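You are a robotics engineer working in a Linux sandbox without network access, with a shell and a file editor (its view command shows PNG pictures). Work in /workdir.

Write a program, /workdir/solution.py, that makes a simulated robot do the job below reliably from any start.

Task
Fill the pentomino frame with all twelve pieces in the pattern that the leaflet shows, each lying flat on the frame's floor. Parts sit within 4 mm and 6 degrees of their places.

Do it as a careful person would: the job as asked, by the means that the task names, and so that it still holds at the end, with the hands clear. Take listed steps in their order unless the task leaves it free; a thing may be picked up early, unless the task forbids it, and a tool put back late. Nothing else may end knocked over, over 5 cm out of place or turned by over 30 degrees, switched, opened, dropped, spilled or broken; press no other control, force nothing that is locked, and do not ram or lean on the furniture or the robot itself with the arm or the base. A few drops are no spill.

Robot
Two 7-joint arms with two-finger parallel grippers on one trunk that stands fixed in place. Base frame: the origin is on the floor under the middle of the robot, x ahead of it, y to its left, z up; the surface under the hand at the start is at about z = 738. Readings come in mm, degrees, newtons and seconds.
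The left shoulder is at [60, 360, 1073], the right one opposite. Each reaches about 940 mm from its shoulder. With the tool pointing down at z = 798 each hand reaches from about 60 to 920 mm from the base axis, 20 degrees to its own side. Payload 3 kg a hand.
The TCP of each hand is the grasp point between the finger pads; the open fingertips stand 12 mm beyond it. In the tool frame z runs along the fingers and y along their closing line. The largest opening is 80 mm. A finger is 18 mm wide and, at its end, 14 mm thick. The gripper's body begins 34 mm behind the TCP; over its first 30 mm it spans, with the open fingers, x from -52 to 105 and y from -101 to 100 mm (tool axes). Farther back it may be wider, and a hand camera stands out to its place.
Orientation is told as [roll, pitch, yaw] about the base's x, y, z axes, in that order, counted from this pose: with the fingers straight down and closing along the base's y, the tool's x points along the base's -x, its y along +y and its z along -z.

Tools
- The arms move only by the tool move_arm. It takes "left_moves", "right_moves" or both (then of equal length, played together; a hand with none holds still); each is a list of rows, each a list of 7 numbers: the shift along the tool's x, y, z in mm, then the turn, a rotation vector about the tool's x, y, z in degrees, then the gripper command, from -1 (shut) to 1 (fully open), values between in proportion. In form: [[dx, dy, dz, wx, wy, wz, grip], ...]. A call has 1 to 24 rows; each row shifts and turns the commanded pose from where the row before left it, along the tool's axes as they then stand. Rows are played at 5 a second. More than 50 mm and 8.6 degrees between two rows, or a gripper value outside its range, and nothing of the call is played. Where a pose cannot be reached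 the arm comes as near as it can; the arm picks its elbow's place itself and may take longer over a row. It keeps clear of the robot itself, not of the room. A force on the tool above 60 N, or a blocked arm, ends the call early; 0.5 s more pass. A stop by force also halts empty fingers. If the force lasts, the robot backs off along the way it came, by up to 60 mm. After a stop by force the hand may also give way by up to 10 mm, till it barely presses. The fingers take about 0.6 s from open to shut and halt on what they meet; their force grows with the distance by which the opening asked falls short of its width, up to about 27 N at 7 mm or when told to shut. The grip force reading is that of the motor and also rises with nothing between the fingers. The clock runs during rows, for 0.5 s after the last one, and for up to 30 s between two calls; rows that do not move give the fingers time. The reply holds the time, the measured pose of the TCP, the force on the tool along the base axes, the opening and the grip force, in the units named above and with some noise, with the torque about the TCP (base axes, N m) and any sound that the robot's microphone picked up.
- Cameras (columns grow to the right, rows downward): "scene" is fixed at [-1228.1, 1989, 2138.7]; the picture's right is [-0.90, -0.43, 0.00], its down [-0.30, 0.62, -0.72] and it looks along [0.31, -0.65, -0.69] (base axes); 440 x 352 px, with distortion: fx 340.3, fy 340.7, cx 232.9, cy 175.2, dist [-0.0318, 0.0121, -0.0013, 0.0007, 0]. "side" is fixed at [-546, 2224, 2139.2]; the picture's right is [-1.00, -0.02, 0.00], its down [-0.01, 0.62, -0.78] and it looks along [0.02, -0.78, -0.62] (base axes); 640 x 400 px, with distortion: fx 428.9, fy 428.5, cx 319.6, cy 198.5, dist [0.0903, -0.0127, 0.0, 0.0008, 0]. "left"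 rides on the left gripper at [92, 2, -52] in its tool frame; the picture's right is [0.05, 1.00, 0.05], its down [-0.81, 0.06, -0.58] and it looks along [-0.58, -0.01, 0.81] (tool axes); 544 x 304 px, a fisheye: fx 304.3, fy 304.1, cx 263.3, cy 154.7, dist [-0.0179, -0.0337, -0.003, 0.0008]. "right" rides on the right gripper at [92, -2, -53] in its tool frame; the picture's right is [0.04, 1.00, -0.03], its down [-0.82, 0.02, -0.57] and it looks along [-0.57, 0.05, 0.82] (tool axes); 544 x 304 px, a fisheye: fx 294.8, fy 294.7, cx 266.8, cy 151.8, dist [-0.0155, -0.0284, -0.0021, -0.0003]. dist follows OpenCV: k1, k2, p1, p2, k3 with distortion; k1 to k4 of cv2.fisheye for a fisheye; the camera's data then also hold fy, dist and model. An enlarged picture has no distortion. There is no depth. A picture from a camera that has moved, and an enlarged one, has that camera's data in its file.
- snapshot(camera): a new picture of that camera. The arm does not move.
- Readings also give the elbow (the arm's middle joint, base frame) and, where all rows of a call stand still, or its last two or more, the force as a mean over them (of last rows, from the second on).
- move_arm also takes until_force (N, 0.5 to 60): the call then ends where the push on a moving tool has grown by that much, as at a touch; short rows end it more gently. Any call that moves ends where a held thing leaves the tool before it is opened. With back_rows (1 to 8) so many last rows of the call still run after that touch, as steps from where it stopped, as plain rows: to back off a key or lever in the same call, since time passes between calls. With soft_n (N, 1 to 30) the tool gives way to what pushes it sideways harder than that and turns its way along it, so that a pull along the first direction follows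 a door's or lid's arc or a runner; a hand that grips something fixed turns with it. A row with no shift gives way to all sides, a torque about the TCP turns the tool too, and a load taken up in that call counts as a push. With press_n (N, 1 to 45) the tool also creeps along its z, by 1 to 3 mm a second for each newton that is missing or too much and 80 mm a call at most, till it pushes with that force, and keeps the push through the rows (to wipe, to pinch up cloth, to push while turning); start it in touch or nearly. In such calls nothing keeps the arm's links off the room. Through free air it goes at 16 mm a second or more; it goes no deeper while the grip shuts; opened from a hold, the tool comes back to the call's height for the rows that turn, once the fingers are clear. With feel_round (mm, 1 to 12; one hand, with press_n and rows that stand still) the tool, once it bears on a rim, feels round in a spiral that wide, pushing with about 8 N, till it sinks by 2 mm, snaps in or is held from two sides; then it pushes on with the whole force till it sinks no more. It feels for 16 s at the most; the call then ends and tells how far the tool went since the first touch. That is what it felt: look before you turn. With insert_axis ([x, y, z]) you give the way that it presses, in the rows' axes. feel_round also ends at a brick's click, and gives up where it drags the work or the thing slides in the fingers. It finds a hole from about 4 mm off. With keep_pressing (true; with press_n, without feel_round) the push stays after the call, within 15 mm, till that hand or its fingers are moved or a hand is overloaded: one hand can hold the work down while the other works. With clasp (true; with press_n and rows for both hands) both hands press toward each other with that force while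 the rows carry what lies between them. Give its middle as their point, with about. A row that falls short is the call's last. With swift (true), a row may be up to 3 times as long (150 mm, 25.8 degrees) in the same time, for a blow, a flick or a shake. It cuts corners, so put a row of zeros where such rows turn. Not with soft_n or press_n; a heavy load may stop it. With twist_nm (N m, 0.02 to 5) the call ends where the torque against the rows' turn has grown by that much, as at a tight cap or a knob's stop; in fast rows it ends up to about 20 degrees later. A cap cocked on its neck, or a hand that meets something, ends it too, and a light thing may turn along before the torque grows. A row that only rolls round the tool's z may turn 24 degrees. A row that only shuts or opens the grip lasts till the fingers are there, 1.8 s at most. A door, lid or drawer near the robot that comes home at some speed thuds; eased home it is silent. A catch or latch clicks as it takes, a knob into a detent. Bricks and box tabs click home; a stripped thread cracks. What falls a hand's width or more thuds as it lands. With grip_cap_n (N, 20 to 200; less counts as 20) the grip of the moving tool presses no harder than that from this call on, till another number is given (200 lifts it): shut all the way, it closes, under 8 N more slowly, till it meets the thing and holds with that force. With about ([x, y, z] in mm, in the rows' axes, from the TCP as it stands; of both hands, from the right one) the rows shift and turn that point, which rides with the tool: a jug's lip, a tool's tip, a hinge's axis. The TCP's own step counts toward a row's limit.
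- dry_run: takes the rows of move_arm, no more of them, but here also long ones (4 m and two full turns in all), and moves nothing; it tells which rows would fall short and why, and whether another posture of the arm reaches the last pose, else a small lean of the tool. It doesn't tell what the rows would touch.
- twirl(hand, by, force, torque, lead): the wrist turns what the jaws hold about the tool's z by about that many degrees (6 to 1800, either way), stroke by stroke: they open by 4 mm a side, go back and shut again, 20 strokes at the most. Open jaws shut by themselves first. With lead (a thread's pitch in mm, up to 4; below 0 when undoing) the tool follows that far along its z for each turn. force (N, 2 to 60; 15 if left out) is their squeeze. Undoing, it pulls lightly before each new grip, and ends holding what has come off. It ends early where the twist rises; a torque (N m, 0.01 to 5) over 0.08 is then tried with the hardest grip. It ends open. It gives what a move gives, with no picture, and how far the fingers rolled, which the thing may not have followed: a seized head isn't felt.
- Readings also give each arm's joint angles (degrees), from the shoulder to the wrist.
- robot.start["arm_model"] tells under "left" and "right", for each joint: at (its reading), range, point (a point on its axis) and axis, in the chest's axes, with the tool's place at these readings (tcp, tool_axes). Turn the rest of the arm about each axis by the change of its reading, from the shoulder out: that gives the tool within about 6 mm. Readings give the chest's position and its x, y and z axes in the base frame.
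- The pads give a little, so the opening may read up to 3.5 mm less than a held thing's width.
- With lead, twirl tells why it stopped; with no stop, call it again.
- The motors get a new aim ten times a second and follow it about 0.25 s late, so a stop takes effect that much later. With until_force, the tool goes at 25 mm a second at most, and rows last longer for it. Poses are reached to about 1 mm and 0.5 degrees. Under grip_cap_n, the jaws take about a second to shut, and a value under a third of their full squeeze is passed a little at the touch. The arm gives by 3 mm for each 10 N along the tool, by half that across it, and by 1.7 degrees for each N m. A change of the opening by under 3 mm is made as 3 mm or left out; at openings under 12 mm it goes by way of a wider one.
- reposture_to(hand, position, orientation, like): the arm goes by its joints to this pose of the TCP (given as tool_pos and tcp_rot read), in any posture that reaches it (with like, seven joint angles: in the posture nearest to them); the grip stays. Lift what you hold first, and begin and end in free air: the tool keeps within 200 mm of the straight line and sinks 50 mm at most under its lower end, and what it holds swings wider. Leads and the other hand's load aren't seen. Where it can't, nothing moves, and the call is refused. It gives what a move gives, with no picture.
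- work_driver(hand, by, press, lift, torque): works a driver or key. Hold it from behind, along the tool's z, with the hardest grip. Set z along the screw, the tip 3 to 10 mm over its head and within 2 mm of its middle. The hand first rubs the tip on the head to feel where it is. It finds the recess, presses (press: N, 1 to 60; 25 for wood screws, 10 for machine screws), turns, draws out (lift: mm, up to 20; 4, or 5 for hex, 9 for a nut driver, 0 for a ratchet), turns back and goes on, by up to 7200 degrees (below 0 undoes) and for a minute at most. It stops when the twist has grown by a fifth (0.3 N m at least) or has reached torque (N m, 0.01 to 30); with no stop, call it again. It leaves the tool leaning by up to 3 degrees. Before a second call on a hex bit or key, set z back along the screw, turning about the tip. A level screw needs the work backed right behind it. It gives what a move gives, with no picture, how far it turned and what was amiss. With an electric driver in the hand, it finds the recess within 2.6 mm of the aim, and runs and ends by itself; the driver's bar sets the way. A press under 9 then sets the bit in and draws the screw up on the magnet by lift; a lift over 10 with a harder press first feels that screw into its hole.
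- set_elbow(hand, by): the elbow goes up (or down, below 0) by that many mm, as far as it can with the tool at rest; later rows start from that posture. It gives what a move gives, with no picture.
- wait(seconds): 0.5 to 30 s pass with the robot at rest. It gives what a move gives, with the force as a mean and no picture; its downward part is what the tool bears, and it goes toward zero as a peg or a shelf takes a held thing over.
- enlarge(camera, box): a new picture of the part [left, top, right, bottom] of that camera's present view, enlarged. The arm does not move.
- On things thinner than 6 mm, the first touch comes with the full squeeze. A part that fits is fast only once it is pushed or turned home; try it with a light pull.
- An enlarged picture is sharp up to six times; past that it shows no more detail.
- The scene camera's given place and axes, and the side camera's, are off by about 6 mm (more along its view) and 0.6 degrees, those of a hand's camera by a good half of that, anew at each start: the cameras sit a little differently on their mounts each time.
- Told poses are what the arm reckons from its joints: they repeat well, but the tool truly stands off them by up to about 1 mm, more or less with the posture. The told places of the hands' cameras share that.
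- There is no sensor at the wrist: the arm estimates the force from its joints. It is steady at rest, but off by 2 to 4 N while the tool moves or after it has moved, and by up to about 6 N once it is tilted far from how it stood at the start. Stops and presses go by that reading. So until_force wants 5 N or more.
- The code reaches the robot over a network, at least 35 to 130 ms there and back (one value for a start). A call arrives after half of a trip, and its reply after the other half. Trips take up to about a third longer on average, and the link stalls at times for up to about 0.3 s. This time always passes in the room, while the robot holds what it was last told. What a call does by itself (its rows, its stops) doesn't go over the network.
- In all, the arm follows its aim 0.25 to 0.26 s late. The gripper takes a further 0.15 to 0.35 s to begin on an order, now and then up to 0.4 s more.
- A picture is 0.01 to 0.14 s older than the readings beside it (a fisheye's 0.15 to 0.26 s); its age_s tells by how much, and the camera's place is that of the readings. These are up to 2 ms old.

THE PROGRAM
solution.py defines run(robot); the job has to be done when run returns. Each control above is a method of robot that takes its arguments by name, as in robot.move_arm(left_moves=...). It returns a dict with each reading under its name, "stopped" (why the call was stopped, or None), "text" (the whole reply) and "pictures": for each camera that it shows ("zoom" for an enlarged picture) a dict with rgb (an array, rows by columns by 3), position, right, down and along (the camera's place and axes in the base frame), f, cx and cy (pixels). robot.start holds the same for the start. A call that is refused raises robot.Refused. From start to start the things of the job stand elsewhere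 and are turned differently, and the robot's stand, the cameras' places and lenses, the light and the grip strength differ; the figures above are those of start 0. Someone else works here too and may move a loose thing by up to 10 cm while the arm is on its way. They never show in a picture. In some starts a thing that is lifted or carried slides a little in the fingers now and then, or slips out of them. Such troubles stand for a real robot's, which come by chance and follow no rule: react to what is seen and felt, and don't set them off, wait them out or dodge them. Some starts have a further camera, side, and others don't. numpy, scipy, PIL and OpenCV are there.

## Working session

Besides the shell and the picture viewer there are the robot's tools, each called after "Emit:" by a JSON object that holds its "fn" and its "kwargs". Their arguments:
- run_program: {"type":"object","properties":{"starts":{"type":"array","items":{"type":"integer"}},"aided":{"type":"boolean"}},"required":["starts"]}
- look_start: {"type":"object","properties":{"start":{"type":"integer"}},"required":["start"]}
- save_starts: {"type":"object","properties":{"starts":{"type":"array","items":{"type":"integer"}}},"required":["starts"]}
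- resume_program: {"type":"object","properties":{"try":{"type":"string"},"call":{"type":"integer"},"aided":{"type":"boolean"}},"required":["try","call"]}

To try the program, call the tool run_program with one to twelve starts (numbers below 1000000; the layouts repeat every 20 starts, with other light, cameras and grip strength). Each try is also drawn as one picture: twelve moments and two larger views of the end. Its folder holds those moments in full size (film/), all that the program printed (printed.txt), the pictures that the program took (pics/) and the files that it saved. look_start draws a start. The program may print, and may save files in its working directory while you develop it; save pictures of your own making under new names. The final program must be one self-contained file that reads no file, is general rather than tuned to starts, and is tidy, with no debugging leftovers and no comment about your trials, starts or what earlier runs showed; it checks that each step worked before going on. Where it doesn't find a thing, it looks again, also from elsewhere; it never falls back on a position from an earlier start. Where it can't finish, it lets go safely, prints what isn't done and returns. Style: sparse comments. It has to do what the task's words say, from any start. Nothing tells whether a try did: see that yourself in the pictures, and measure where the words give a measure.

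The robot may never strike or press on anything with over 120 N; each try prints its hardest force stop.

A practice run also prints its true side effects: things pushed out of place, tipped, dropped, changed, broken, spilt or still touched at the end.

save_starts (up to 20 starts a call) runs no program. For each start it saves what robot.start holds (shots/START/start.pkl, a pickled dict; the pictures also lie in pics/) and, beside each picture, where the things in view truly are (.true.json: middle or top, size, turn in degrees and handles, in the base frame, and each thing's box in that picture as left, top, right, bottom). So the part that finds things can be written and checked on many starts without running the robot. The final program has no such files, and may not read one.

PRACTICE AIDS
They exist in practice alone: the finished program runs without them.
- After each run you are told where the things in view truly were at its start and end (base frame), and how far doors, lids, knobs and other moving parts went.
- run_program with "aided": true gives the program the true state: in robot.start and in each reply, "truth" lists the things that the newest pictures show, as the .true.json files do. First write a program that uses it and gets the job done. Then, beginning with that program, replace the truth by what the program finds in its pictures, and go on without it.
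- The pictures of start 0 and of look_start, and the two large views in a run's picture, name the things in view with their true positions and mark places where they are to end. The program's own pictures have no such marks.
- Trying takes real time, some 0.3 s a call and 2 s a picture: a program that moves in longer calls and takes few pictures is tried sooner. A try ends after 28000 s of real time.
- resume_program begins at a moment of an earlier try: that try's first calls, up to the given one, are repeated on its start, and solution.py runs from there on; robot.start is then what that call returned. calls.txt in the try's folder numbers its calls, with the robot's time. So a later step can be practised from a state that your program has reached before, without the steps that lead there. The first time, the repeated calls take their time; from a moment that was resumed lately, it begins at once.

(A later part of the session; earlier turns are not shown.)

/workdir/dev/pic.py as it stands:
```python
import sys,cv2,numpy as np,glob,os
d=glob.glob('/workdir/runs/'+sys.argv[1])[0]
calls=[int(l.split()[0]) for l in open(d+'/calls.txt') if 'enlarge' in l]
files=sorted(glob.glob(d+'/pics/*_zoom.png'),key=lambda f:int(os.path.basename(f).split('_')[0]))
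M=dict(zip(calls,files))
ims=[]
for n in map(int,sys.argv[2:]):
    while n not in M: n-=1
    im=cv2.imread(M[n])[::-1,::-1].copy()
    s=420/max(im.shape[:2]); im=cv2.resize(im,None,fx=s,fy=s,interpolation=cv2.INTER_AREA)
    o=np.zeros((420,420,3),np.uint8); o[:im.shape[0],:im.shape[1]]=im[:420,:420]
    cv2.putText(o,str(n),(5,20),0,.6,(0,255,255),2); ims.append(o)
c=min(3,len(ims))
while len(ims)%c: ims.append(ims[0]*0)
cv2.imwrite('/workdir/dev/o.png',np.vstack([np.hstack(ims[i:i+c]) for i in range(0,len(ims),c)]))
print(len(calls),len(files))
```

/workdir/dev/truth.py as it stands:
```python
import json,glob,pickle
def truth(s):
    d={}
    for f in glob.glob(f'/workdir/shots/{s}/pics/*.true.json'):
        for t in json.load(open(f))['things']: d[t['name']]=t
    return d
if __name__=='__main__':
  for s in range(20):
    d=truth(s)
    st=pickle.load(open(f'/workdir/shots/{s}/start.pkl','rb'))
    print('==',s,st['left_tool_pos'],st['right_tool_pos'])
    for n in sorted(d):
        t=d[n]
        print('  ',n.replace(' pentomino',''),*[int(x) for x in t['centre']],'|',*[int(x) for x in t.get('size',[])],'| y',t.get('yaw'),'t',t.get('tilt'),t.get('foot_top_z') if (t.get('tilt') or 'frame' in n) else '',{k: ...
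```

View /workdir/dev/o.png

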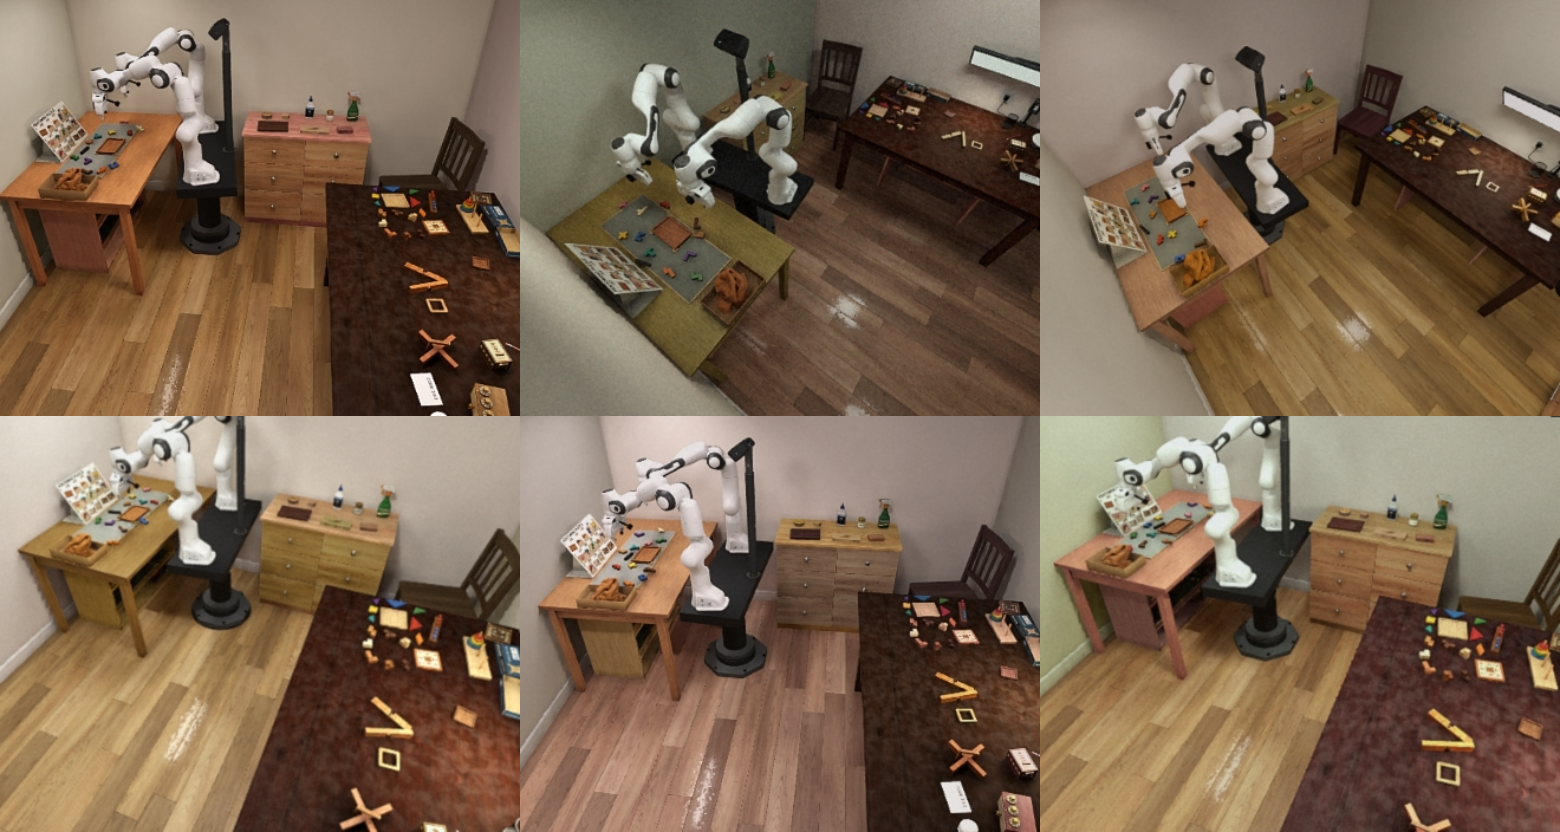

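```bash
cd /workdir && cat src/b_model.py src/c_vision.py src/f_pieces.py
```

```text
# Proportions of the puzzle, in cells. The size of a cell is measured by the cameras.
COLUMNS, ROWS = 10, 6
GAP = 0.03
PLAY = 0.03
WALL = 0.6
WALL_TOP = 1.1
FLOOR = 0.6
BEVEL = 0.048
BOARD_HALF = np.array([21.0, 8.5])
BOARD_MIDDLE = np.array([0.0, 3.73])
BOARD_HEIGHT = 0.7

SHAPES = {
    "F": ".## ##. .#.", "I": "#####", "L": "#### #...", "N": ".### ##..",
    "P": "### ##.", "T": "### .#. .#.", "U": "#.# ###", "V": "### ..# ..#",
    "W": ".## ##. #..", "X": ".#. ### .#.", "Y": "#### .#..", "Z": "##. .#. .##",
}
SIDES = ((1, 0), (0, 1), (-1, 0), (0, -1))
CUBE_TURNS = np.rint(Rotation.create_group("O").as_matrix())


def rays_blocked(points, eye, boxes):
    """Tells for each point whether one of the boxes lies between it and the eye."""
    way = eye - points
    rate = 1.0 / np.where(np.abs(way) < 1e-9, 1e-9, way)
    blocked = np.zeros(rate.shape[:-1], bool)
    for low, high in boxes:
        a, b = (low - points) * rate, (high - points) * rate
        enter, leave = np.minimum(a, b).max(-1), np.maximum(a, b).min(-1)
        blocked |= (enter < leave) & (leave > 0) & (enter < 1)
    return blocked


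def box_distance(points, boxes):
    """Signed distance from each point to the nearest box."""
    beyond = np.maximum(boxes[:, 0] - points[..., None, :], points[..., None, :] - boxes[:, 1])
    outside = np.linalg.norm(np.maximum(beyond, 0), axis=-1)
    return (outside + np.minimum(beyond.max(-1), 0)).min(-1)


def box_points(low, high, spacing):
    axes = [np.linspace(a, b, int(np.ceil((b - a) / spacing)) + 1) for a, b in zip(low, high)]
    return np.array(list(itertools.product(*axes)))


def finger_boxes(width):
    """What the gripper hides from its own camera, in tool axes."""
    half = width / 2
    boxes = [[[-36, -110, -120], [36, 110, -38]]]
    for low, high in (([-10, half - 1, -12], [10, half + 15.5, 13]),
                      ([-12, half + 1, -24], [12, half + 28, -4]),
                      ([-15, half + 8, -60], [15, half + 60, -14])):
        boxes += [[low, high], [[low[0], -high[1], low[2]], [high[0], -low[1], high[2]]]]
    return np.array(boxes, float)


class Body:
    """A rigid thing: solid boxes, and points along its edges with the normals of both faces."""

    def __init__(self, boxes, points, first, second, bevel, trust):
        self.boxes = np.array(boxes, float)
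        self.points, self.first, self.second = points, first, second
        self.bevel, self.trust = bevel, trust
        self.corners = np.vstack([box_points(low, high, 1e6) for low, high in self.boxes])

    def edges_seen(self, eye):
        """Where the rounded edges appear from the eye, which are in sight, and their faces' slant."""
        sight = unit(eye - self.points)
        a, b = (sight * self.first).sum(-1), (sight * self.second).sum(-1)
        both = self.first + self.second
        grazing = np.abs(b)[..., None] * self.first + np.abs(a)[..., None] * self.second
        outward = unit(np.where((a * b < 0)[..., None], grazing, both + self.second))
        points = self.points + self.bevel * (outward - both)
        seen = (np.maximum(a, b) > 0.02) & ~rays_blocked(self.points + 0.2 * both, eye, self.boxes)
        return points, seen, a, b


def sampled(edges, spacing):
    rows = []
    for start, end, first, second, trust in edges:
        start, end = np.array(start, float), np.array(end, float)
        count = max(1, round(np.linalg.norm(end - start) / spacing))
        for share in (np.arange(count) + 0.5) / count:
            rows.append([*(start + share * (end - start)), *first, *second, trust])
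    rows = np.array(rows, float)
    return rows[:, :3], rows[:, 3:6], rows[:, 6:9], rows[:, 9]


def piece_body(cells, size, per_cell=6):
    """The body of a piece, with its origin at its centre of mass."""
    middle = np.mean(cells, axis=0)
    half, up = size * (1 - GAP) / 2, UP * size / 2
    boxes, edges = [], []
    for x, y in cells:
        centre = np.array([x - middle[0], y - middle[1], 0]) * size
        reach = [size / 2 if (x + dx, y + dy) in cells else half for dx, dy in SIDES]
        boxes.append([centre - [reach[2], reach[3], size / 2], centre + [reach[0], reach[1], size / 2]])
        for dx, dy in SIDES:
            if (x + dx, y + dy) in cells:
                continue
            out, along = np.array([dx, dy, 0]), np.array([-dy, dx, 0])
            start, end = centre + (out - along) * half, centre + (out + along) * half
            edges += [(start + up, end + up, UP, out, 1), (start - up, end - up, -UP, out, 1)]
            if (x - dy, y + dx) not in cells:
                edges.append((end - up, end + up, out, along, 1))
    points, first, second, trust = sampled(edges, size / per_cell)
    return Body(boxes, points, first, second, BEVEL * size, trust)


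def frame_body(size):
    """The frame, with its origin under its middle, x along the columns and y along the rows."""
    inner = (np.array([COLUMNS / 2, ROWS / 2, 0]) + [PLAY, PLAY, 0]) * size
    outer = inner + np.array([WALL, WALL, 0]) * size
    top, floor = UP * WALL_TOP * size, UP * FLOOR * size
    boxes, edges = [[-outer, outer + floor]], []
    for dx, dy in SIDES:
        out, along = np.array([dx, dy, 0]), np.array([-dy, dx, 0])
        ends = np.array([out * inner - along * outer, (out + along) * outer + top])
        boxes.append([ends.min(0), ends.max(0)])
        edges += [((out - along) * outer + top, (out + along) * outer + top, UP, out, 1),
                  ((out - along) * inner + top, (out + along) * inner + top, UP, -out, 1),
                  ((out - along) * inner + floor, (out + along) * inner + floor, UP, -out, 0.1)]
    points, first, second, trust = sampled(edges, size / 5)
    return Body(boxes, points, first, second, 0.0, trust)


def camera_pose(picture):
    u, _, v = np.linalg.svd(np.array([picture["right"], picture["down"], picture["along"]]).T)
    return pose(u @ v, picture["position"])


class View:
    """An enlarged, hence undistorted, picture from a hand's camera."""

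    def __init__(self, picture, tool, width, correction):
        self.rgb = np.asarray(picture["rgb"], np.float32)[..., :3]
        self.focal = picture["f"]
        self.centre = np.array([picture["cx"], picture["cy"]]) - 0.25
        self.told = camera_pose(picture)
        self.camera = self.told @ correction
        self.tool = tool
        self.fingers = finger_boxes(width)
        self.carried = []
        self.board = None

    @property
    def eye(self):
        return self.camera[:3, 3]

    def project(self, points):
        local = apply(inverse(self.camera), points)
        return self.focal * local[..., :2] / np.maximum(local[..., 2:], 1.0) + self.centre

    def rays(self, pixels):
        flat = (np.asarray(pixels) - self.centre) / self.focal
        return np.concatenate([flat, np.ones_like(flat[..., :1])], -1) @ self.camera[:3, :3].T

    def pixels_per_mm(self, point):
        return self.focal / max(apply(inverse(self.camera), point)[2], 20.0)

    def colours(self, pixels):
        grid = np.clip(pixels, -1e4, 1e4).astype(np.float32).reshape(len(pixels), -1, 2)
        found = cv2.remap(self.rgb, grid, None, cv2.INTER_LINEAR, borderMode=cv2.BORDER_REPLICATE)
        return found.reshape(*pixels.shape[:-1], 3)

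    def shows(self, points, others=()):
        pixels = self.project(points)
        inside = ((pixels > 3) & (pixels < np.array(self.rgb.shape[1::-1]) - 4)).all(-1)
        for place, boxes in ((self.tool, self.fingers), *self.carried, *others):
            back = inverse(place)
            inside &= ~rays_blocked(apply(back, points), apply(back, self.eye), boxes)
        return inside


def tones(rgb):
    """Log brightness and two log colour ratios, weighted so that hue counts more than shade."""
    r, g, b = np.moveaxis(np.log(np.asarray(rgb, np.float32) + 14), -1, 0)
    return np.stack([(r + g + b) / 3, 1.3 * (r - g), 0.65 * (r + g) - 1.3 * b], -1)


def edge_marks(view, body, place, reach, others):
    """Searches the picture across each visible edge point; gives the three best steps of each."""
    points, seen, a, b = body.edges_seen(apply(inverse(place), view.eye))
    below = body.points + 0.1 * body.second - 2.5 * body.first * (a * b > 0)[:, None]
    seen &= view.shows(apply(place, points), others) & view.shows(apply(place, below), others)
    if seen.sum() < 4:
        return None
    slant = np.minimum(a, b)[seen]
    points, world = points[seen], apply(place, points[seen])
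    pixels = view.project(world)
    along = unit(view.project(world + np.cross(body.first, body.second)[seen] @ place[:3, :3].T) - pixels)
    across = along[:, ::-1] * [1, -1]
    span = max(2.0, reach * view.pixels_per_mm(world.mean(0)))
    steps = np.arange(-np.ceil(span) - 2, np.ceil(span) + 2.1, 0.5)
    grid = (pixels[:, None, None] + steps[:, None, None] * across[:, None, None]
            + np.linspace(-2, 2, 5)[:, None] * along[:, None, None])
    profile = view.colours(grid).mean(2)
    slope = 2 * gaussian_filter1d(profile, 1.4, axis=1, order=1)
    slope -= 0.5 * slope.mean(-1, keepdims=True)
    steep = np.linalg.norm(slope, axis=-1)
    left, middle, right = steep[:, :-2], steep[:, 1:-1], steep[:, 2:]
    contrast = middle / (profile[:, 1:-1].mean(-1) + 25)
    peak = (middle > left) & (middle >= right) & (np.abs(steps[1:-1]) <= span)
    offset = steps[1:-1] + 0.25 * (left - right) / np.minimum(left - 2 * middle + right, -1e-6)
    strength = peak * contrast ** 2 / (contrast ** 2 + 0.015 ** 2)
    strength *= np.minimum(1, 1.6 * contrast / ((contrast * peak).max(1, keepdims=True) + 1e-9))
    best = np.argsort(-strength, axis=1)[:, :3]
    return {
        "view": view, "points": points, "across": across,
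        "lines": (pixels * across).sum(1)[:, None] + np.take_along_axis(offset * peak, best, 1),
        "strength": np.take_along_axis(strength, best, 1),
        "trust": body.trust[seen] * np.where(slant < -0.02, 1.0, 0.25), "span": span,
    }


class Fit:
    def __init__(self, place, support=0.0, count=0):
        self.place, self.support, self.count = place, support, count


def fit_edges(views, body, guess, reaches, freedom=(20, 20, 20, 30, 30, 30), others=()):
    """Moves a body until its edges lie on those of the pictures.

    freedom is the expected error of the guess along and about the body's axes.
    """
    place, stiffness = guess, 1.0 / np.square(freedom, dtype=float)
    for reach in reaches:
        marks = [m for m in (edge_marks(v, body, place, reach, others) for v in views) if m]
        if not marks:
            return Fit(guess)
        for narrowing in (0.7, 0.5, 0.35, 0.25):
            moved = inverse(guess) @ place
            normal, pull = np.diag(stiffness), -stiffness * np.r_[moved[:3, 3], turn_of(moved)]
            supported = total = 0.0
            for m in marks:
                view = m["view"]
                to_camera = inverse(view.camera) @ place
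                local = apply(to_camera, m["points"])
                depth = np.maximum(local[:, 2:], 10.0)
                flat = (local[:, :2] / depth * m["across"]).sum(1)
                misses = m["lines"] - (view.focal * flat + m["across"] @ view.centre)[:, None]
                weights = m["strength"] / (1 + (misses / max(1.0, narrowing * m["span"])) ** 2) ** 2
                choice = weights.argmax(1)[:, None]
                miss, weight, strength = (np.take_along_axis(x, choice, 1)[:, 0]
                                          for x in (misses, weights, m["strength"]))
                by_shift = (view.focal / depth * np.c_[m["across"], -flat]) @ to_camera[:3, :3]
                slopes = np.c_[by_shift, np.radians(np.cross(m["points"], by_shift))]
                weighted = slopes.T * weight * m["trust"] / max(1.0, 0.25 * m["span"]) ** 2
                normal += weighted @ slopes
                pull += weighted @ miss
                tolerance = 0.8 + 0.25 * view.focal / depth[:, 0]
                supported += (m["trust"] * strength * (np.abs(miss) < tolerance)).sum()
                total += m["trust"].sum()
            step = np.linalg.solve(normal, pull)
            place = place @ pose(turn(step[3:]), step[:3])
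    return Fit(place, supported / total, total)


# A piece's tone against the grey board is about its printed tone less this.
PRINT_TO_BOARD = np.array([4.5, 0.08, 0.12])
SURE, LIKELY = 0.8, 0.62


class Piece:
    def __init__(self, name, cells, printed, size):
        self.name, self.cells, self.size = name, cells, size
        self.tone = printed - PRINT_TO_BOARD
        self.body = piece_body(cells, size)
        self.sketch = piece_body(cells, size, 3)
        middle = np.mean(cells, axis=0)
        self.centres = np.c_[(cells - middle) * size, np.zeros(len(cells))]
        self.home = pose(None, np.r_[middle - [(COLUMNS - 1) / 2, (ROWS - 1) / 2], FLOOR + 0.5] * size)
        self.symmetries = [pose(r) for r in CUBE_TURNS
                           if (box_distance(self.centres @ r.T, self.body.boxes) < -0.45 * size).all()]
        self.place = None
        self.seat = None
        self.tries = 0

    def faces(self):
        """One rotation for each distinct side that can be up, the proper side first."""
        found = []
        for vector in ([0, 0, 0], [180, 0, 0], [90, 0, 0], [-90, 0, 0], [0, 90, 0], [0, -90, 0]):
            up = turn(vector)[2]
            if not any(np.allclose(r[2] @ s[:3, :3], up) for r in found for s in self.symmetries):
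                found.append(turn(vector))
        return found

    def flips_needed(self, up):
        """How often the piece has to be tipped over once it has settled with this direction up."""
        axis = np.abs(up).argmax()
        side = np.sign(up[axis])
        if any(twin[2, axis] == side for twin in self.symmetries):
            return 0
        if axis == 2:
            return 2
        heights = self.centres[:, axis] * side
        feet = self.centres[heights < heights.min() + 1, 1 - axis]
        return 1 if feet.min() < 0.35 * self.size and feet.max() > -0.35 * self.size else 3

    def top_faces(self, place):
        """The middles of the topmost cube faces, those nearest to the centre of mass first."""
        axis = np.abs(place[2, :3]).argmax()
        up = np.eye(3)[axis] * np.sign(place[2, axis])
        top = self.centres[self.centres @ up > (self.centres @ up).max() - 1]
        return apply(place, sorted(top, key=np.linalg.norm) + up * self.size / 2)

    def beside(self, side):
        """The cells that border on the piece's home on one side; they may lie outside the frame."""
        return {(x + side[0], y + side[1]) for x, y in self.cells} - set(self.cells)

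    def nearest_twin(self, place, rotation):
        """Of the poses that look the same as place, the one turned most like rotation."""
        return max((place @ s for s in self.symmetries), key=lambda t: np.trace(rotation.T @ t[:3, :3]))

    def top_spots(self, rotation):
        """Points on the cube faces that look upward."""
        axis = np.abs(rotation[2]).argmax()
        spread = np.roll(box_points([0.51, -0.28, -0.28], [0.51, 0.28, 0.28], 1), axis, axis=1)
        spots = self.centres[:, None] + spread * np.sign(rotation[2, axis]) * self.size
        return spots.reshape(-1, 3)

    def likeness(self, shades, board):
        off = (shades - board - self.tone) / np.array([0.45, 0.3, 0.36]) / (0.75 + 0.4 * np.linalg.norm(self.tone[1:]))
        return np.exp(-0.5 * (off ** 2).sum(-1)).astype(np.float32)

    def template(self, chart, rotation, eye):
        """How the piece looks on a level chart through its top; eye is relative to the piece."""
        def charted(points):
            points = points @ rotation.T
            return eye + (points - eye) * (self.size / 2 - eye[2]) / (points[:, 2:] - eye[2])

        body, own_eye = self.sketch, rotation.T @ eye
        points, seen, a, b = body.edges_seen(own_eye)
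        weights = np.where(a * b < 0, 1.0, 0.4)[seen]
        flat = charted(points[seen])
        along = charted((points + np.cross(body.first, body.second))[seen]) - flat
        inside, outside = self.top_spots(rotation), (points + 4 * (body.first + body.second))[seen][::2]
        inside, outside = (p[~rays_blocked(own_eye + (p - own_eye) * depth, own_eye, body.boxes)]
                           for p, depth in ((inside, 1), (outside, 2)))
        return (chart.marks(flat, along, weights / weights.sum())
                + chart.spots(charted(inside), Chart.DIRECTIONS, 0.6 / max(len(inside), 1))
                + chart.spots(charted(outside), Chart.DIRECTIONS, -0.35 / max(len(outside), 1)))


def fit_piece(views, piece, guess, reaches, freedom=(20, 20, 20, 30, 30, 30), others=()):
    """Fits a piece's edges, and marks the fit down unless its top is of the piece's one colour."""
    fit = fit_edges(views, piece.body, guess, reaches, freedom, others)
    spots = apply(fit.place, piece.top_spots(fit.place[:3, :3]))
    patch = box_points([-1.5, -1.5, 0], [1.5, 1.5, 0], 1)
    shades = np.vstack([tones(view.colours(view.project(spots[:, None] + patch)).mean(1))
                        [view.shows(spots, [(fit.place, piece.body.boxes), *others])] for view in views])
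    if len(shades) < 3 or fit.count < 8:
        return Fit(fit.place)
    usual = np.median(shades, axis=0)
    strays = np.linalg.norm((shades - usual) * [0.7, 1, 1], axis=1) > 0.2 + 0.12 * np.linalg.norm(usual[1:])
    # From near by the edges tell enough, and a sheen on the varnish should not count for much.
    weight = 0.3 if np.linalg.norm(fit.place[:3, 3] - views[0].eye) < 250 else 1.0
    fit.support *= (1 - weight * strays.mean()) * min(1.0, 0.35 + 4 * piece.likeness(usual, views[0].board))
    return fit


def distinct(found, apart, limit):
    kept = []
    for item in found:
        if all(np.linalg.norm(item[1] - other[1]) > apart for other in kept):
            kept.append(item)
    return kept[:limit]


def spot_piece(chart, piece, faces):
    """Likely places on a chart, as (score, point, pose), from the piece's outline seen from above."""
    rotations = [yawed(yaw) @ face for face in faces for yaw in np.arange(0, 360, 7.5)]
    templates = [piece.template(chart, r, 1e4 * UP) for r in rotations]
    colour = np.where(chart.valid, piece.likeness(chart.tones, chart.view.board), np.float32(0.15))
    return [(score, point, pose(rotations[number], point - UP * piece.size / 2))
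            for score, point, number in distinct(chart.match(templates, [colour]), 40, 2)]


def pose_near(view, piece, point, faces, others=()):
    """The best fit of a piece that lies near a point, level or leaning."""
    chart = Chart(view, pose(None, point), (80, 80), 2.0, others)
    middle = point - UP * piece.size / 2
    leans = [np.eye(3)] + [turn(yawed(way) @ [lean, 0, 0]) for lean, step in ((17, 60), (33, 40))
                           for way in range(0, 360, step)]
    colour = np.where(chart.valid, piece.likeness(chart.tones, view.board), np.float32(0.15))

    def ranked(rotations):
        found = chart.match([piece.template(chart, r, view.eye - middle) for r in rotations], [colour], 28)
        return [pose(rotations[number], spot - UP * piece.size / 2) for _, spot, number in found]

    level = ranked([yawed(yaw) @ face for face in faces for yaw in range(0, 360, 8)])
    guesses = ranked([lean @ guess[:3, :3] for guess in level[:10 + 4 * len(faces)] for lean in leans])
    fits = [fit_piece([view], piece, guess, (4, 3, 2, 1.2, 0.8), others=others) for guess in guesses[:6]]
    return max(fits, key=lambda fit: fit.support)


def find_piece(charts, piece, any_side=False, others=()):
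    """The best fit of a piece anywhere on the charts, and the view that gave it."""
    faces = piece.faces() if any_side else piece.faces()[:1]
    spots = [(*spot, chart.view) for chart in charts for spot in spot_piece(chart, piece, faces)]
    spots.sort(key=lambda spot: -spot[0])
    best = (Fit(None), None)
    for _, point, guess, view in spots[:3]:
        fit = fit_piece([view], piece, guess, (4, 3, 2, 1.2, 0.8), others=others)
        if fit.support < SURE + 0.05:
            fit = max(fit, pose_near(view, piece, point, faces, others), key=lambda f: f.support)
        best = max(best, (fit, view), key=lambda found: found[0].support)
        if fit.support > SURE:
            break
    return best


def board_tone(view, frame, size):
    """The tone of the grey board in a picture, which tells the light and the camera's cast."""
    points = box_points(np.r_[BOARD_MIDDLE - BOARD_HALF + 1, 0], np.r_[BOARD_MIDDLE + BOARD_HALF - 1, 0], 0.7)
    points = apply(frame, size * points[(np.abs(points[:, :2]) > PLAN_IN_CELLS / 2 + 1).any(1)])
    points = points[view.shows(points)]
    if len(points) < 25:
        return None
    return np.median(tones(view.colours(view.project(points))), axis=0)
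```

```bash
cd /workdir && cat dev/ed.py dev/lib.py dev/sim.py build.py
```

```text
def sub(f,a,b):
    import glob
    f=glob.glob('/workdir/src/'+f+'*')[0]
    s=open(f).read(); assert s.count(a)==1,(f,s.count(a),a); open(f,'w').write(s.replace(a,b))
def between(f,a,b,new):
    import glob
    f=glob.glob('/workdir/src/'+f+'*')[0]
    s=open(f).read(); i=s.index(a); j=s.index(b,i+1) if b else len(s); open(f,'w').write(s[:i]+new+s[j:])
import glob,pickle,sys,time,json
_src=''.join(open(f).read() for f in sorted(glob.glob('/workdir/src/[a-y]_*.py')))
open('/workdir/dev/sol.py','w').write(_src)
sys.path.insert(0,'/workdir/dev')
import sol
from sol import *
np.set_printoptions(precision=2,suppress=True,linewidth=170)
PAT=["LLLLTTTPPI","LNNNFTPPPI","NNFFFTVVVI","UUXFZZWWVI","UXXXZWWYVI","UUXZZWYYYY"]
CELLS={n:[(x,5-r) for r in range(6) for x in range(10) if PAT[r][x]==n] for n in SHAPES}
COL=dict(brown='L',orange='N',blue='U',yellow='X',pink='F',teal='T',green='Z',beige='P',purple='V',red='W',black='I',cream='Y')
STARTS=[101,202,304,407,512,614,717,819]
def load(s): return pickle.load(open(f'/workdir/runs/007_start{s}/out.pkl','rb'))
def mkview(o,c=np.eye(4)): return View(o['pic'],o['T'],o['width'],c)
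def alltruth(O): return {t['name']:t for o in O for t in o['truth']}
def frame_truth(T):
    t=T['pentomino frame']; p=T['pentomino board']['size'][0]*0.02378
    return pose(yawed(t['yaw']),np.array(t['centre'])-UP*0.55*p),p
def piece_truth(t,p):
    n=COL[t['name'].split()[0]]; c=np.array(CELLS[n],float); off=c.mean(0)-(c.min(0)+c.max(0))/2
    return n,pose(yawed(t['yaw']),t['centre'])@pose(None,np.r_[off*p,0])
def draw(view,items,k=2,others=()):
    im=cv2.resize(np.clip(view.rgb*1.3,0,255).astype(np.uint8),None,fx=k,fy=k,interpolation=cv2.INTER_CUBIC)
    for body,place in items:
        pts,seen,a,b=body.edges_seen(apply(inverse(place),view.eye)); W=apply(place,pts); seen&=view.shows(W,others)
        for q in (view.project(W[seen])+.5)*k-.5: cv2.circle(im,(int(q[0]*16),int(q[1]*16)),14,(0,255,0),-1,cv2.LINE_AA,4)
    return im[::-1,::-1]
def save(ims,cols=3,size=None,name='/workdir/dev/o.png'):
    if size: ims=[cv2.resize(i,(size,size),interpolation=cv2.INTER_AREA) for i in ims]
    ims=list(ims)
    while len(ims)%cols: ims.append(ims[0]*0)
    cv2.imwrite(name,np.vstack([np.hstack(ims[i:i+cols]) for i in range(0,len(ims),cols)])[:,:,::-1])
from plan import *
def simpush(q,tool,shift):
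    X=q.place; F=apply(tool,np.vstack([finger_points(0),box_points([-9,-14,-4],[9,14,12],3)])); n=int(np.linalg.norm(shift)); w=unit(shift)
    c2=(q.centres**2).sum(1).mean()*0.8+40
    for k in range(n):
        for _ in range(4):
            P=F+w*(k+1); L=apply(inverse(X),P); d=box_distance(L,q.body.boxes); i=d.argmin()
            if d[i]>0.5: break
            g=np.array([box_distance(apply(inverse(X),P[i]+e*.1)[None],q.body.boxes)[0]-d[i] for e in np.eye(3)])*[1,1,0]
            nrm=-unit(g); f=unit(nrm+0.8*w); r=(P[i]-X[:3,3])*[1,1,0]; om=np.cross(r,f)[2]/c2
            a=(0.6-d[i])/max(0.3,(f+om*np.cross(UP,r))@nrm)
            X=pose(yawed(np.degrees(a*om))@X[:3,:3],X[:3,3]+a*f)
    return X
def settle(job,q,X):
    up=X[2,:3]; ax=np.abs(up).argmax(); f=X[:3,ax]*np.sign(up[ax]); R=turn(unit(np.cross(f,UP))*angle_between(f,UP))@X[:3,:3]
    return pose(R,[X[0,3],X[1,3],job.frame[2,3]-(q.body.corners@R[2]).min()])
def solve(job,q):
    out=[]; job.failed_picks=[]
    for step in range(8):
        arm,g,direct=job.plan(q,True)
        if direct: return True,out
        if g:
            arm.width=g.width; job.held=h=Hold(arm,q,inverse(g.on_piece)); l0=lean_of(q.place@g.on_piece); q.place=None
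            pl=next(job.resting_places(h)); job.held=None
            q.place=settle(job,q,pl); out.append('stop(%.0f>%.0f,res%.0f,f%d)'%(l0,lean_of(pl@g.on_piece),np.degrees(np.arccos(min(1,np.abs(pl[2,:3]).max()))),q.flips_needed(q.place[2,:3])))
        else:
            p=job.push_plan(q)
            if not p: return False,out+['NONE']
            job.failed_picks.append(p[1]); q.place=simpush(q,p[1],p[2]); out.append('push(%.0f %.0f l%.0f)'%(*p[2][:2],lean_of(p[1])))
    return False,out
if __name__=='__main__':
    mode=sys.argv[1]; rng=np.random.default_rng(int(sys.argv[2])); N=int(sys.argv[3]); ok=0
    for it in range(N):
        s=int(rng.integers(20)); k=int(rng.integers(12))
        if mode=='given': s,k=[(0,0),(2,10),(4,6),(13,10)][it]
        job=mkjob(s); q=job.pieces[k]
        while mode!='given':
            if mode=='far': X=job.frame@pose(yawed(rng.uniform(0,360)),[rng.uniform(-330,330),rng.uniform(180,228),job.size/2])
            else:
                f=q.faces(); R=f[rng.integers(len(f))]
                X=settle(job,q,job.frame@pose(yawed(rng.uniform(0,360))@R,[rng.uniform(-330,330),rng.uniform(-60,170),0]))
                if q.flips_needed(X[2,:3]) in ((0,3) if len(f)>1 else ()): continue
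            if clearance(apply(X,q.sketch.points),job.occluders(q),20)>10 and min(np.linalg.norm((X[:3,3]-a.shoulder)[:2]) for a in job.arms)<868: q.place=X; break
        for p in job.pieces[:k]: p.seat=p.home; p.place=job.frame@p.home
        u=apply(inverse(job.frame),q.place[:3,3]); d=min(np.linalg.norm((q.place[:3,3]-a.shoulder)[:2]) for a in job.arms); f0=q.flips_needed(q.place[2,:3]); t0=time.time()
        r,out=solve(job,q); ok+=r
        if not r or len(out)>(2 if mode=='far' else 0): print(it,s,q.name,'u%.0f v%.0f d%.0f f%d'%(u[0],u[1],d,f0),'ok' if r else 'FAILED',*out,'%.0fs'%(time.time()-t0),flush=True)
    print(ok,'of',N)
import glob,sys,re
final='final' in sys.argv
s=''.join(open(f).read() for f in sorted(glob.glob('/workdir/src/[a-y]_*.py')))
if final: s=''.join(l for l in s.splitlines(True) if '#DEV' not in l)
else:
    s+=open('/workdir/src/z_dev.py').read()
    for a in sys.argv[1:]: s+='\n'+open(a).read()
open('/workdir/solution.py','w').write(s); compile(s,'s','exec')
```

```bash
cd /workdir && cat src/d_find.py | sed -n 1,62p; cat dev/plan.py; grep -h " hover" runs/010_start{4,12,13,17,18}/log.txt | awk '{print $3}' | sort -n | head -8 | tr '\n' ' '; echo; grep -h "  seat" runs/010_start{4,12,13,17,18}/log.txt | awk '{print $4,$3}' | sort -n | head -20 | tr '\n' ' '
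```

```text
class Chart:
    """A picture redrawn on a plane, with one map of edge strength for each direction."""

    DIRECTIONS = 12

    def __init__(self, view, plane, half, step, others=()):
        self.view, self.plane, self.step = view, plane, step
        self.half = np.ceil(np.asarray(half) / step).astype(int)
        xs, ys = (np.arange(-n, n + 1) * step for n in self.half)
        self.world = apply(plane, np.stack(np.meshgrid(xs, ys, [0.0]), -1)[:, :, 0])
        self.valid = view.shows(self.world, others)
        self.rgb = np.mean([view.colours(view.project(self.world + plane[:3, :2] @ nudge * step / 3))
                            for nudge in np.array(SIDES)], axis=0)
        self.tones = tones(self.rgb)
        gx, gy = (cv2.Scharr(self.tones, cv2.CV_32F, *d, scale=1 / 32) for d in ((1, 0), (0, 1)))
        xx, yy, xy = (gx * gx).sum(-1), (gy * gy).sum(-1), (gx * gy).sum(-1)
        strength = (xx + yy) / (xx + yy + 0.06 ** 2)
        facing = np.arctan2(2 * xy, xx - yy) / 2
        self.maps = []
        for k in range(self.DIRECTIONS):
            aligned = strength * np.sin(facing - k * np.pi / self.DIRECTIONS) ** 8
            aligned = np.where(self.valid, aligned, 0.3).astype(np.float32)
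            self.maps.append(cv2.GaussianBlur(aligned, (0, 0), 0.7))

    def marks(self, points, directions, weights):
        """Template entries (map, column, row, weight) for edge points given in the plane's axes."""
        kinds = np.rint(np.arctan2(directions[:, 1], directions[:, 0]) / np.pi * self.DIRECTIONS)
        return self.spots(points, kinds.astype(int) % self.DIRECTIONS, weights)

    def spots(self, points, kinds, weights):
        columns, rows = np.rint(points[:, :2] / self.step).astype(int).T.tolist()
        kinds, weights = (np.broadcast_to(x, len(points)).tolist() for x in (kinds, weights))
        return list(zip(kinds, columns, rows, weights))

    def match(self, templates, extra=(), within=None):
        """The best score, its place and the template's number, for each template; best first."""
        margin = max(max(abs(m[1]), abs(m[2])) for template in templates for m in template)
        maps = [np.pad(m, margin) for m in (*self.maps, *extra)]
        left, top = (0, 0) if within is None else np.maximum(self.half - round(within / self.step), 0)
        height, width = self.valid.shape[0] - 2 * top, self.valid.shape[1] - 2 * left
        found = []
        for number, template in enumerate(templates):
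            score = np.zeros((height, width), np.float32)
            for kind, column, row, weight in template:
                x, y = margin + left + column, margin + top + row
                cv2.scaleAdd(maps[kind][y:y + height, x:x + width], weight, score, score)
            _, best, _, (x, y) = cv2.minMaxLoc(score)
            found.append((best, self.world[top + y, left + x], number))
        return sorted(found, key=lambda item: -item[0])


def find_frame(view, table, size):
    """The frame as one picture shows it, supposing cells of the given size."""
    body = frame_body(size)
    top = table + (BOARD_HEIGHT + WALL_TOP) * size
    ray = view.rays(np.array(view.rgb.shape[1::-1]) * [0.5, 0.4])
    chart = Chart(view, pose(None, view.eye + ray * (top - view.eye[2]) / ray[2]), (220, 320), 3.0)
    rim = np.flatnonzero(body.trust == 1)[::4]
    points, directions = body.points[rim], np.cross(body.first, body.second)[rim]
    choices = list(itertools.product(np.arange(-120, -59, 2.0), np.arange(0.92, 1.09, 0.02)))
    templates = [chart.marks(scale * points @ yawed(yaw).T, directions @ yawed(yaw).T, 1 / len(rim))
from lib import *
from truth import truth
sol.trace=lambda *a,**k:None
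ORDER='LNUXFTZPVWIY'
class FR:
    def __init__(s,n): s.start=pickle.load(open(f'/workdir/shots/{n}/start.pkl','rb'))
def mkjob(s):
    T={**truth((s+20)%40),**truth(s)}
    job=Job(FR(s)); F,p=frame_truth(T); job.adopt({},F,p); job.leaflet=(-290,290)
    job.pieces=[Piece(n,CELLS[n],np.zeros(3),p) for n in ORDER]; P={q.name:q for q in job.pieces}
    for nm,t in T.items():
        if nm.endswith(' pentomino'):
            n,X=piece_truth(t,p)
            if t['tilt']>1:
                loc=apply(inverse(F),X[:3,3])[:2]/p-BOARD_MIDDLE; k=(np.abs(loc)-BOARD_HALF).argmax()
                out=F[:3,k]*np.sign(loc[k]); sg=1 if t['foot_top_z'][0]<F[2,3]-6 else -1
                R=turn(np.cross(UP,out)*sg*t['tilt']); X=pose(R@X[:3,:3],t['centre']+R@(X[:3,3]-t['centre']))
            P[n].place=X
    return job
if __name__=='__main__':
  for s in map(int,sys.argv[1:]):
    job=mkjob(s); out=[]; t0=time.time()
    for q in job.pieces:
        if q.place is None: out.append(q.name+'?'); continue
        arm,g,direct=job.plan(q,True)
        if not direct:
            u=apply(inverse(job.frame),q.place[:3,3])
            out.append('%s%s(u%.0f v%.0f t%.0f d%.0f%s)'%('' if g else 'FAIL ',q.name,u[0],u[1],angle_between(q.place[:3,2],UP),min(np.linalg.norm((q.place[:3,3]-a.shoulder)[:2]) for a in job.arms),' lean%.0f'%lean_of(q.place@g.on_piece) if g else (lambda d:' drag %s lean%.0f'%(d[2],lean_of(d[1])) if d else ' NODRAG')(job.push_plan(q))))
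        q.seat=q.home; q.place=job.frame@q.home
    print(s,*out,'%.0fs'%(time.time()-t0),flush=True)
0.79 0.84 0.84 0.87 0.89 0.89 0.90 0.90 
0.42 X 0.56 W 0.63 U 0.70 T 0.70 V 0.77 Z 0.78 V 0.78 V 0.80 W 0.80 Z 0.80 Z 0.81 T 0.81 W 0.81 Z 0.81 Z 0.82 F 0.82 Z 0.83 Z 0.83 Z 0.84 P 
```

```bash
cd /workdir && grep -B6 -A4 "seat X 0.42\|seat W 0.56" runs/010_start{4,12,13,17,18}/log.txt | grep "seat\|reg" | cut -c1-120; cd dev; python3 pic.py 010_start4 183 184 191
```

```text
runs/010_start18/log.txt-190 reg 0.98 [-0.20 0.04 -0.01 -0.03 0.01 0.00]
runs/010_start18/log.txt-190   seat U 0.98 [-0.32 0.10 -0.35]
runs/010_start18/log.txt:190   seat X 0.42 [-0.69 0.38 1.71]
runs/010_start18/log.txt-407 reg 0.98 [-0.04 0.56 0.20 -0.07 0.03 0.00]
runs/010_start18/log.txt-407   seat U 0.98 [-0.81 -0.11 -0.14]
runs/010_start18/log.txt-407   seat X 0.95 [-1.64 -0.55 -0.26]
runs/010_start18/log.txt-407   seat F 0.96 [-1.19 0.03 -0.70]
runs/010_start18/log.txt-407   seat Z 0.83 [-1.72 -0.47 0.28]
runs/010_start18/log.txt:407   seat W 0.56 [-0.93 -0.04 -2.36]
141 141
```

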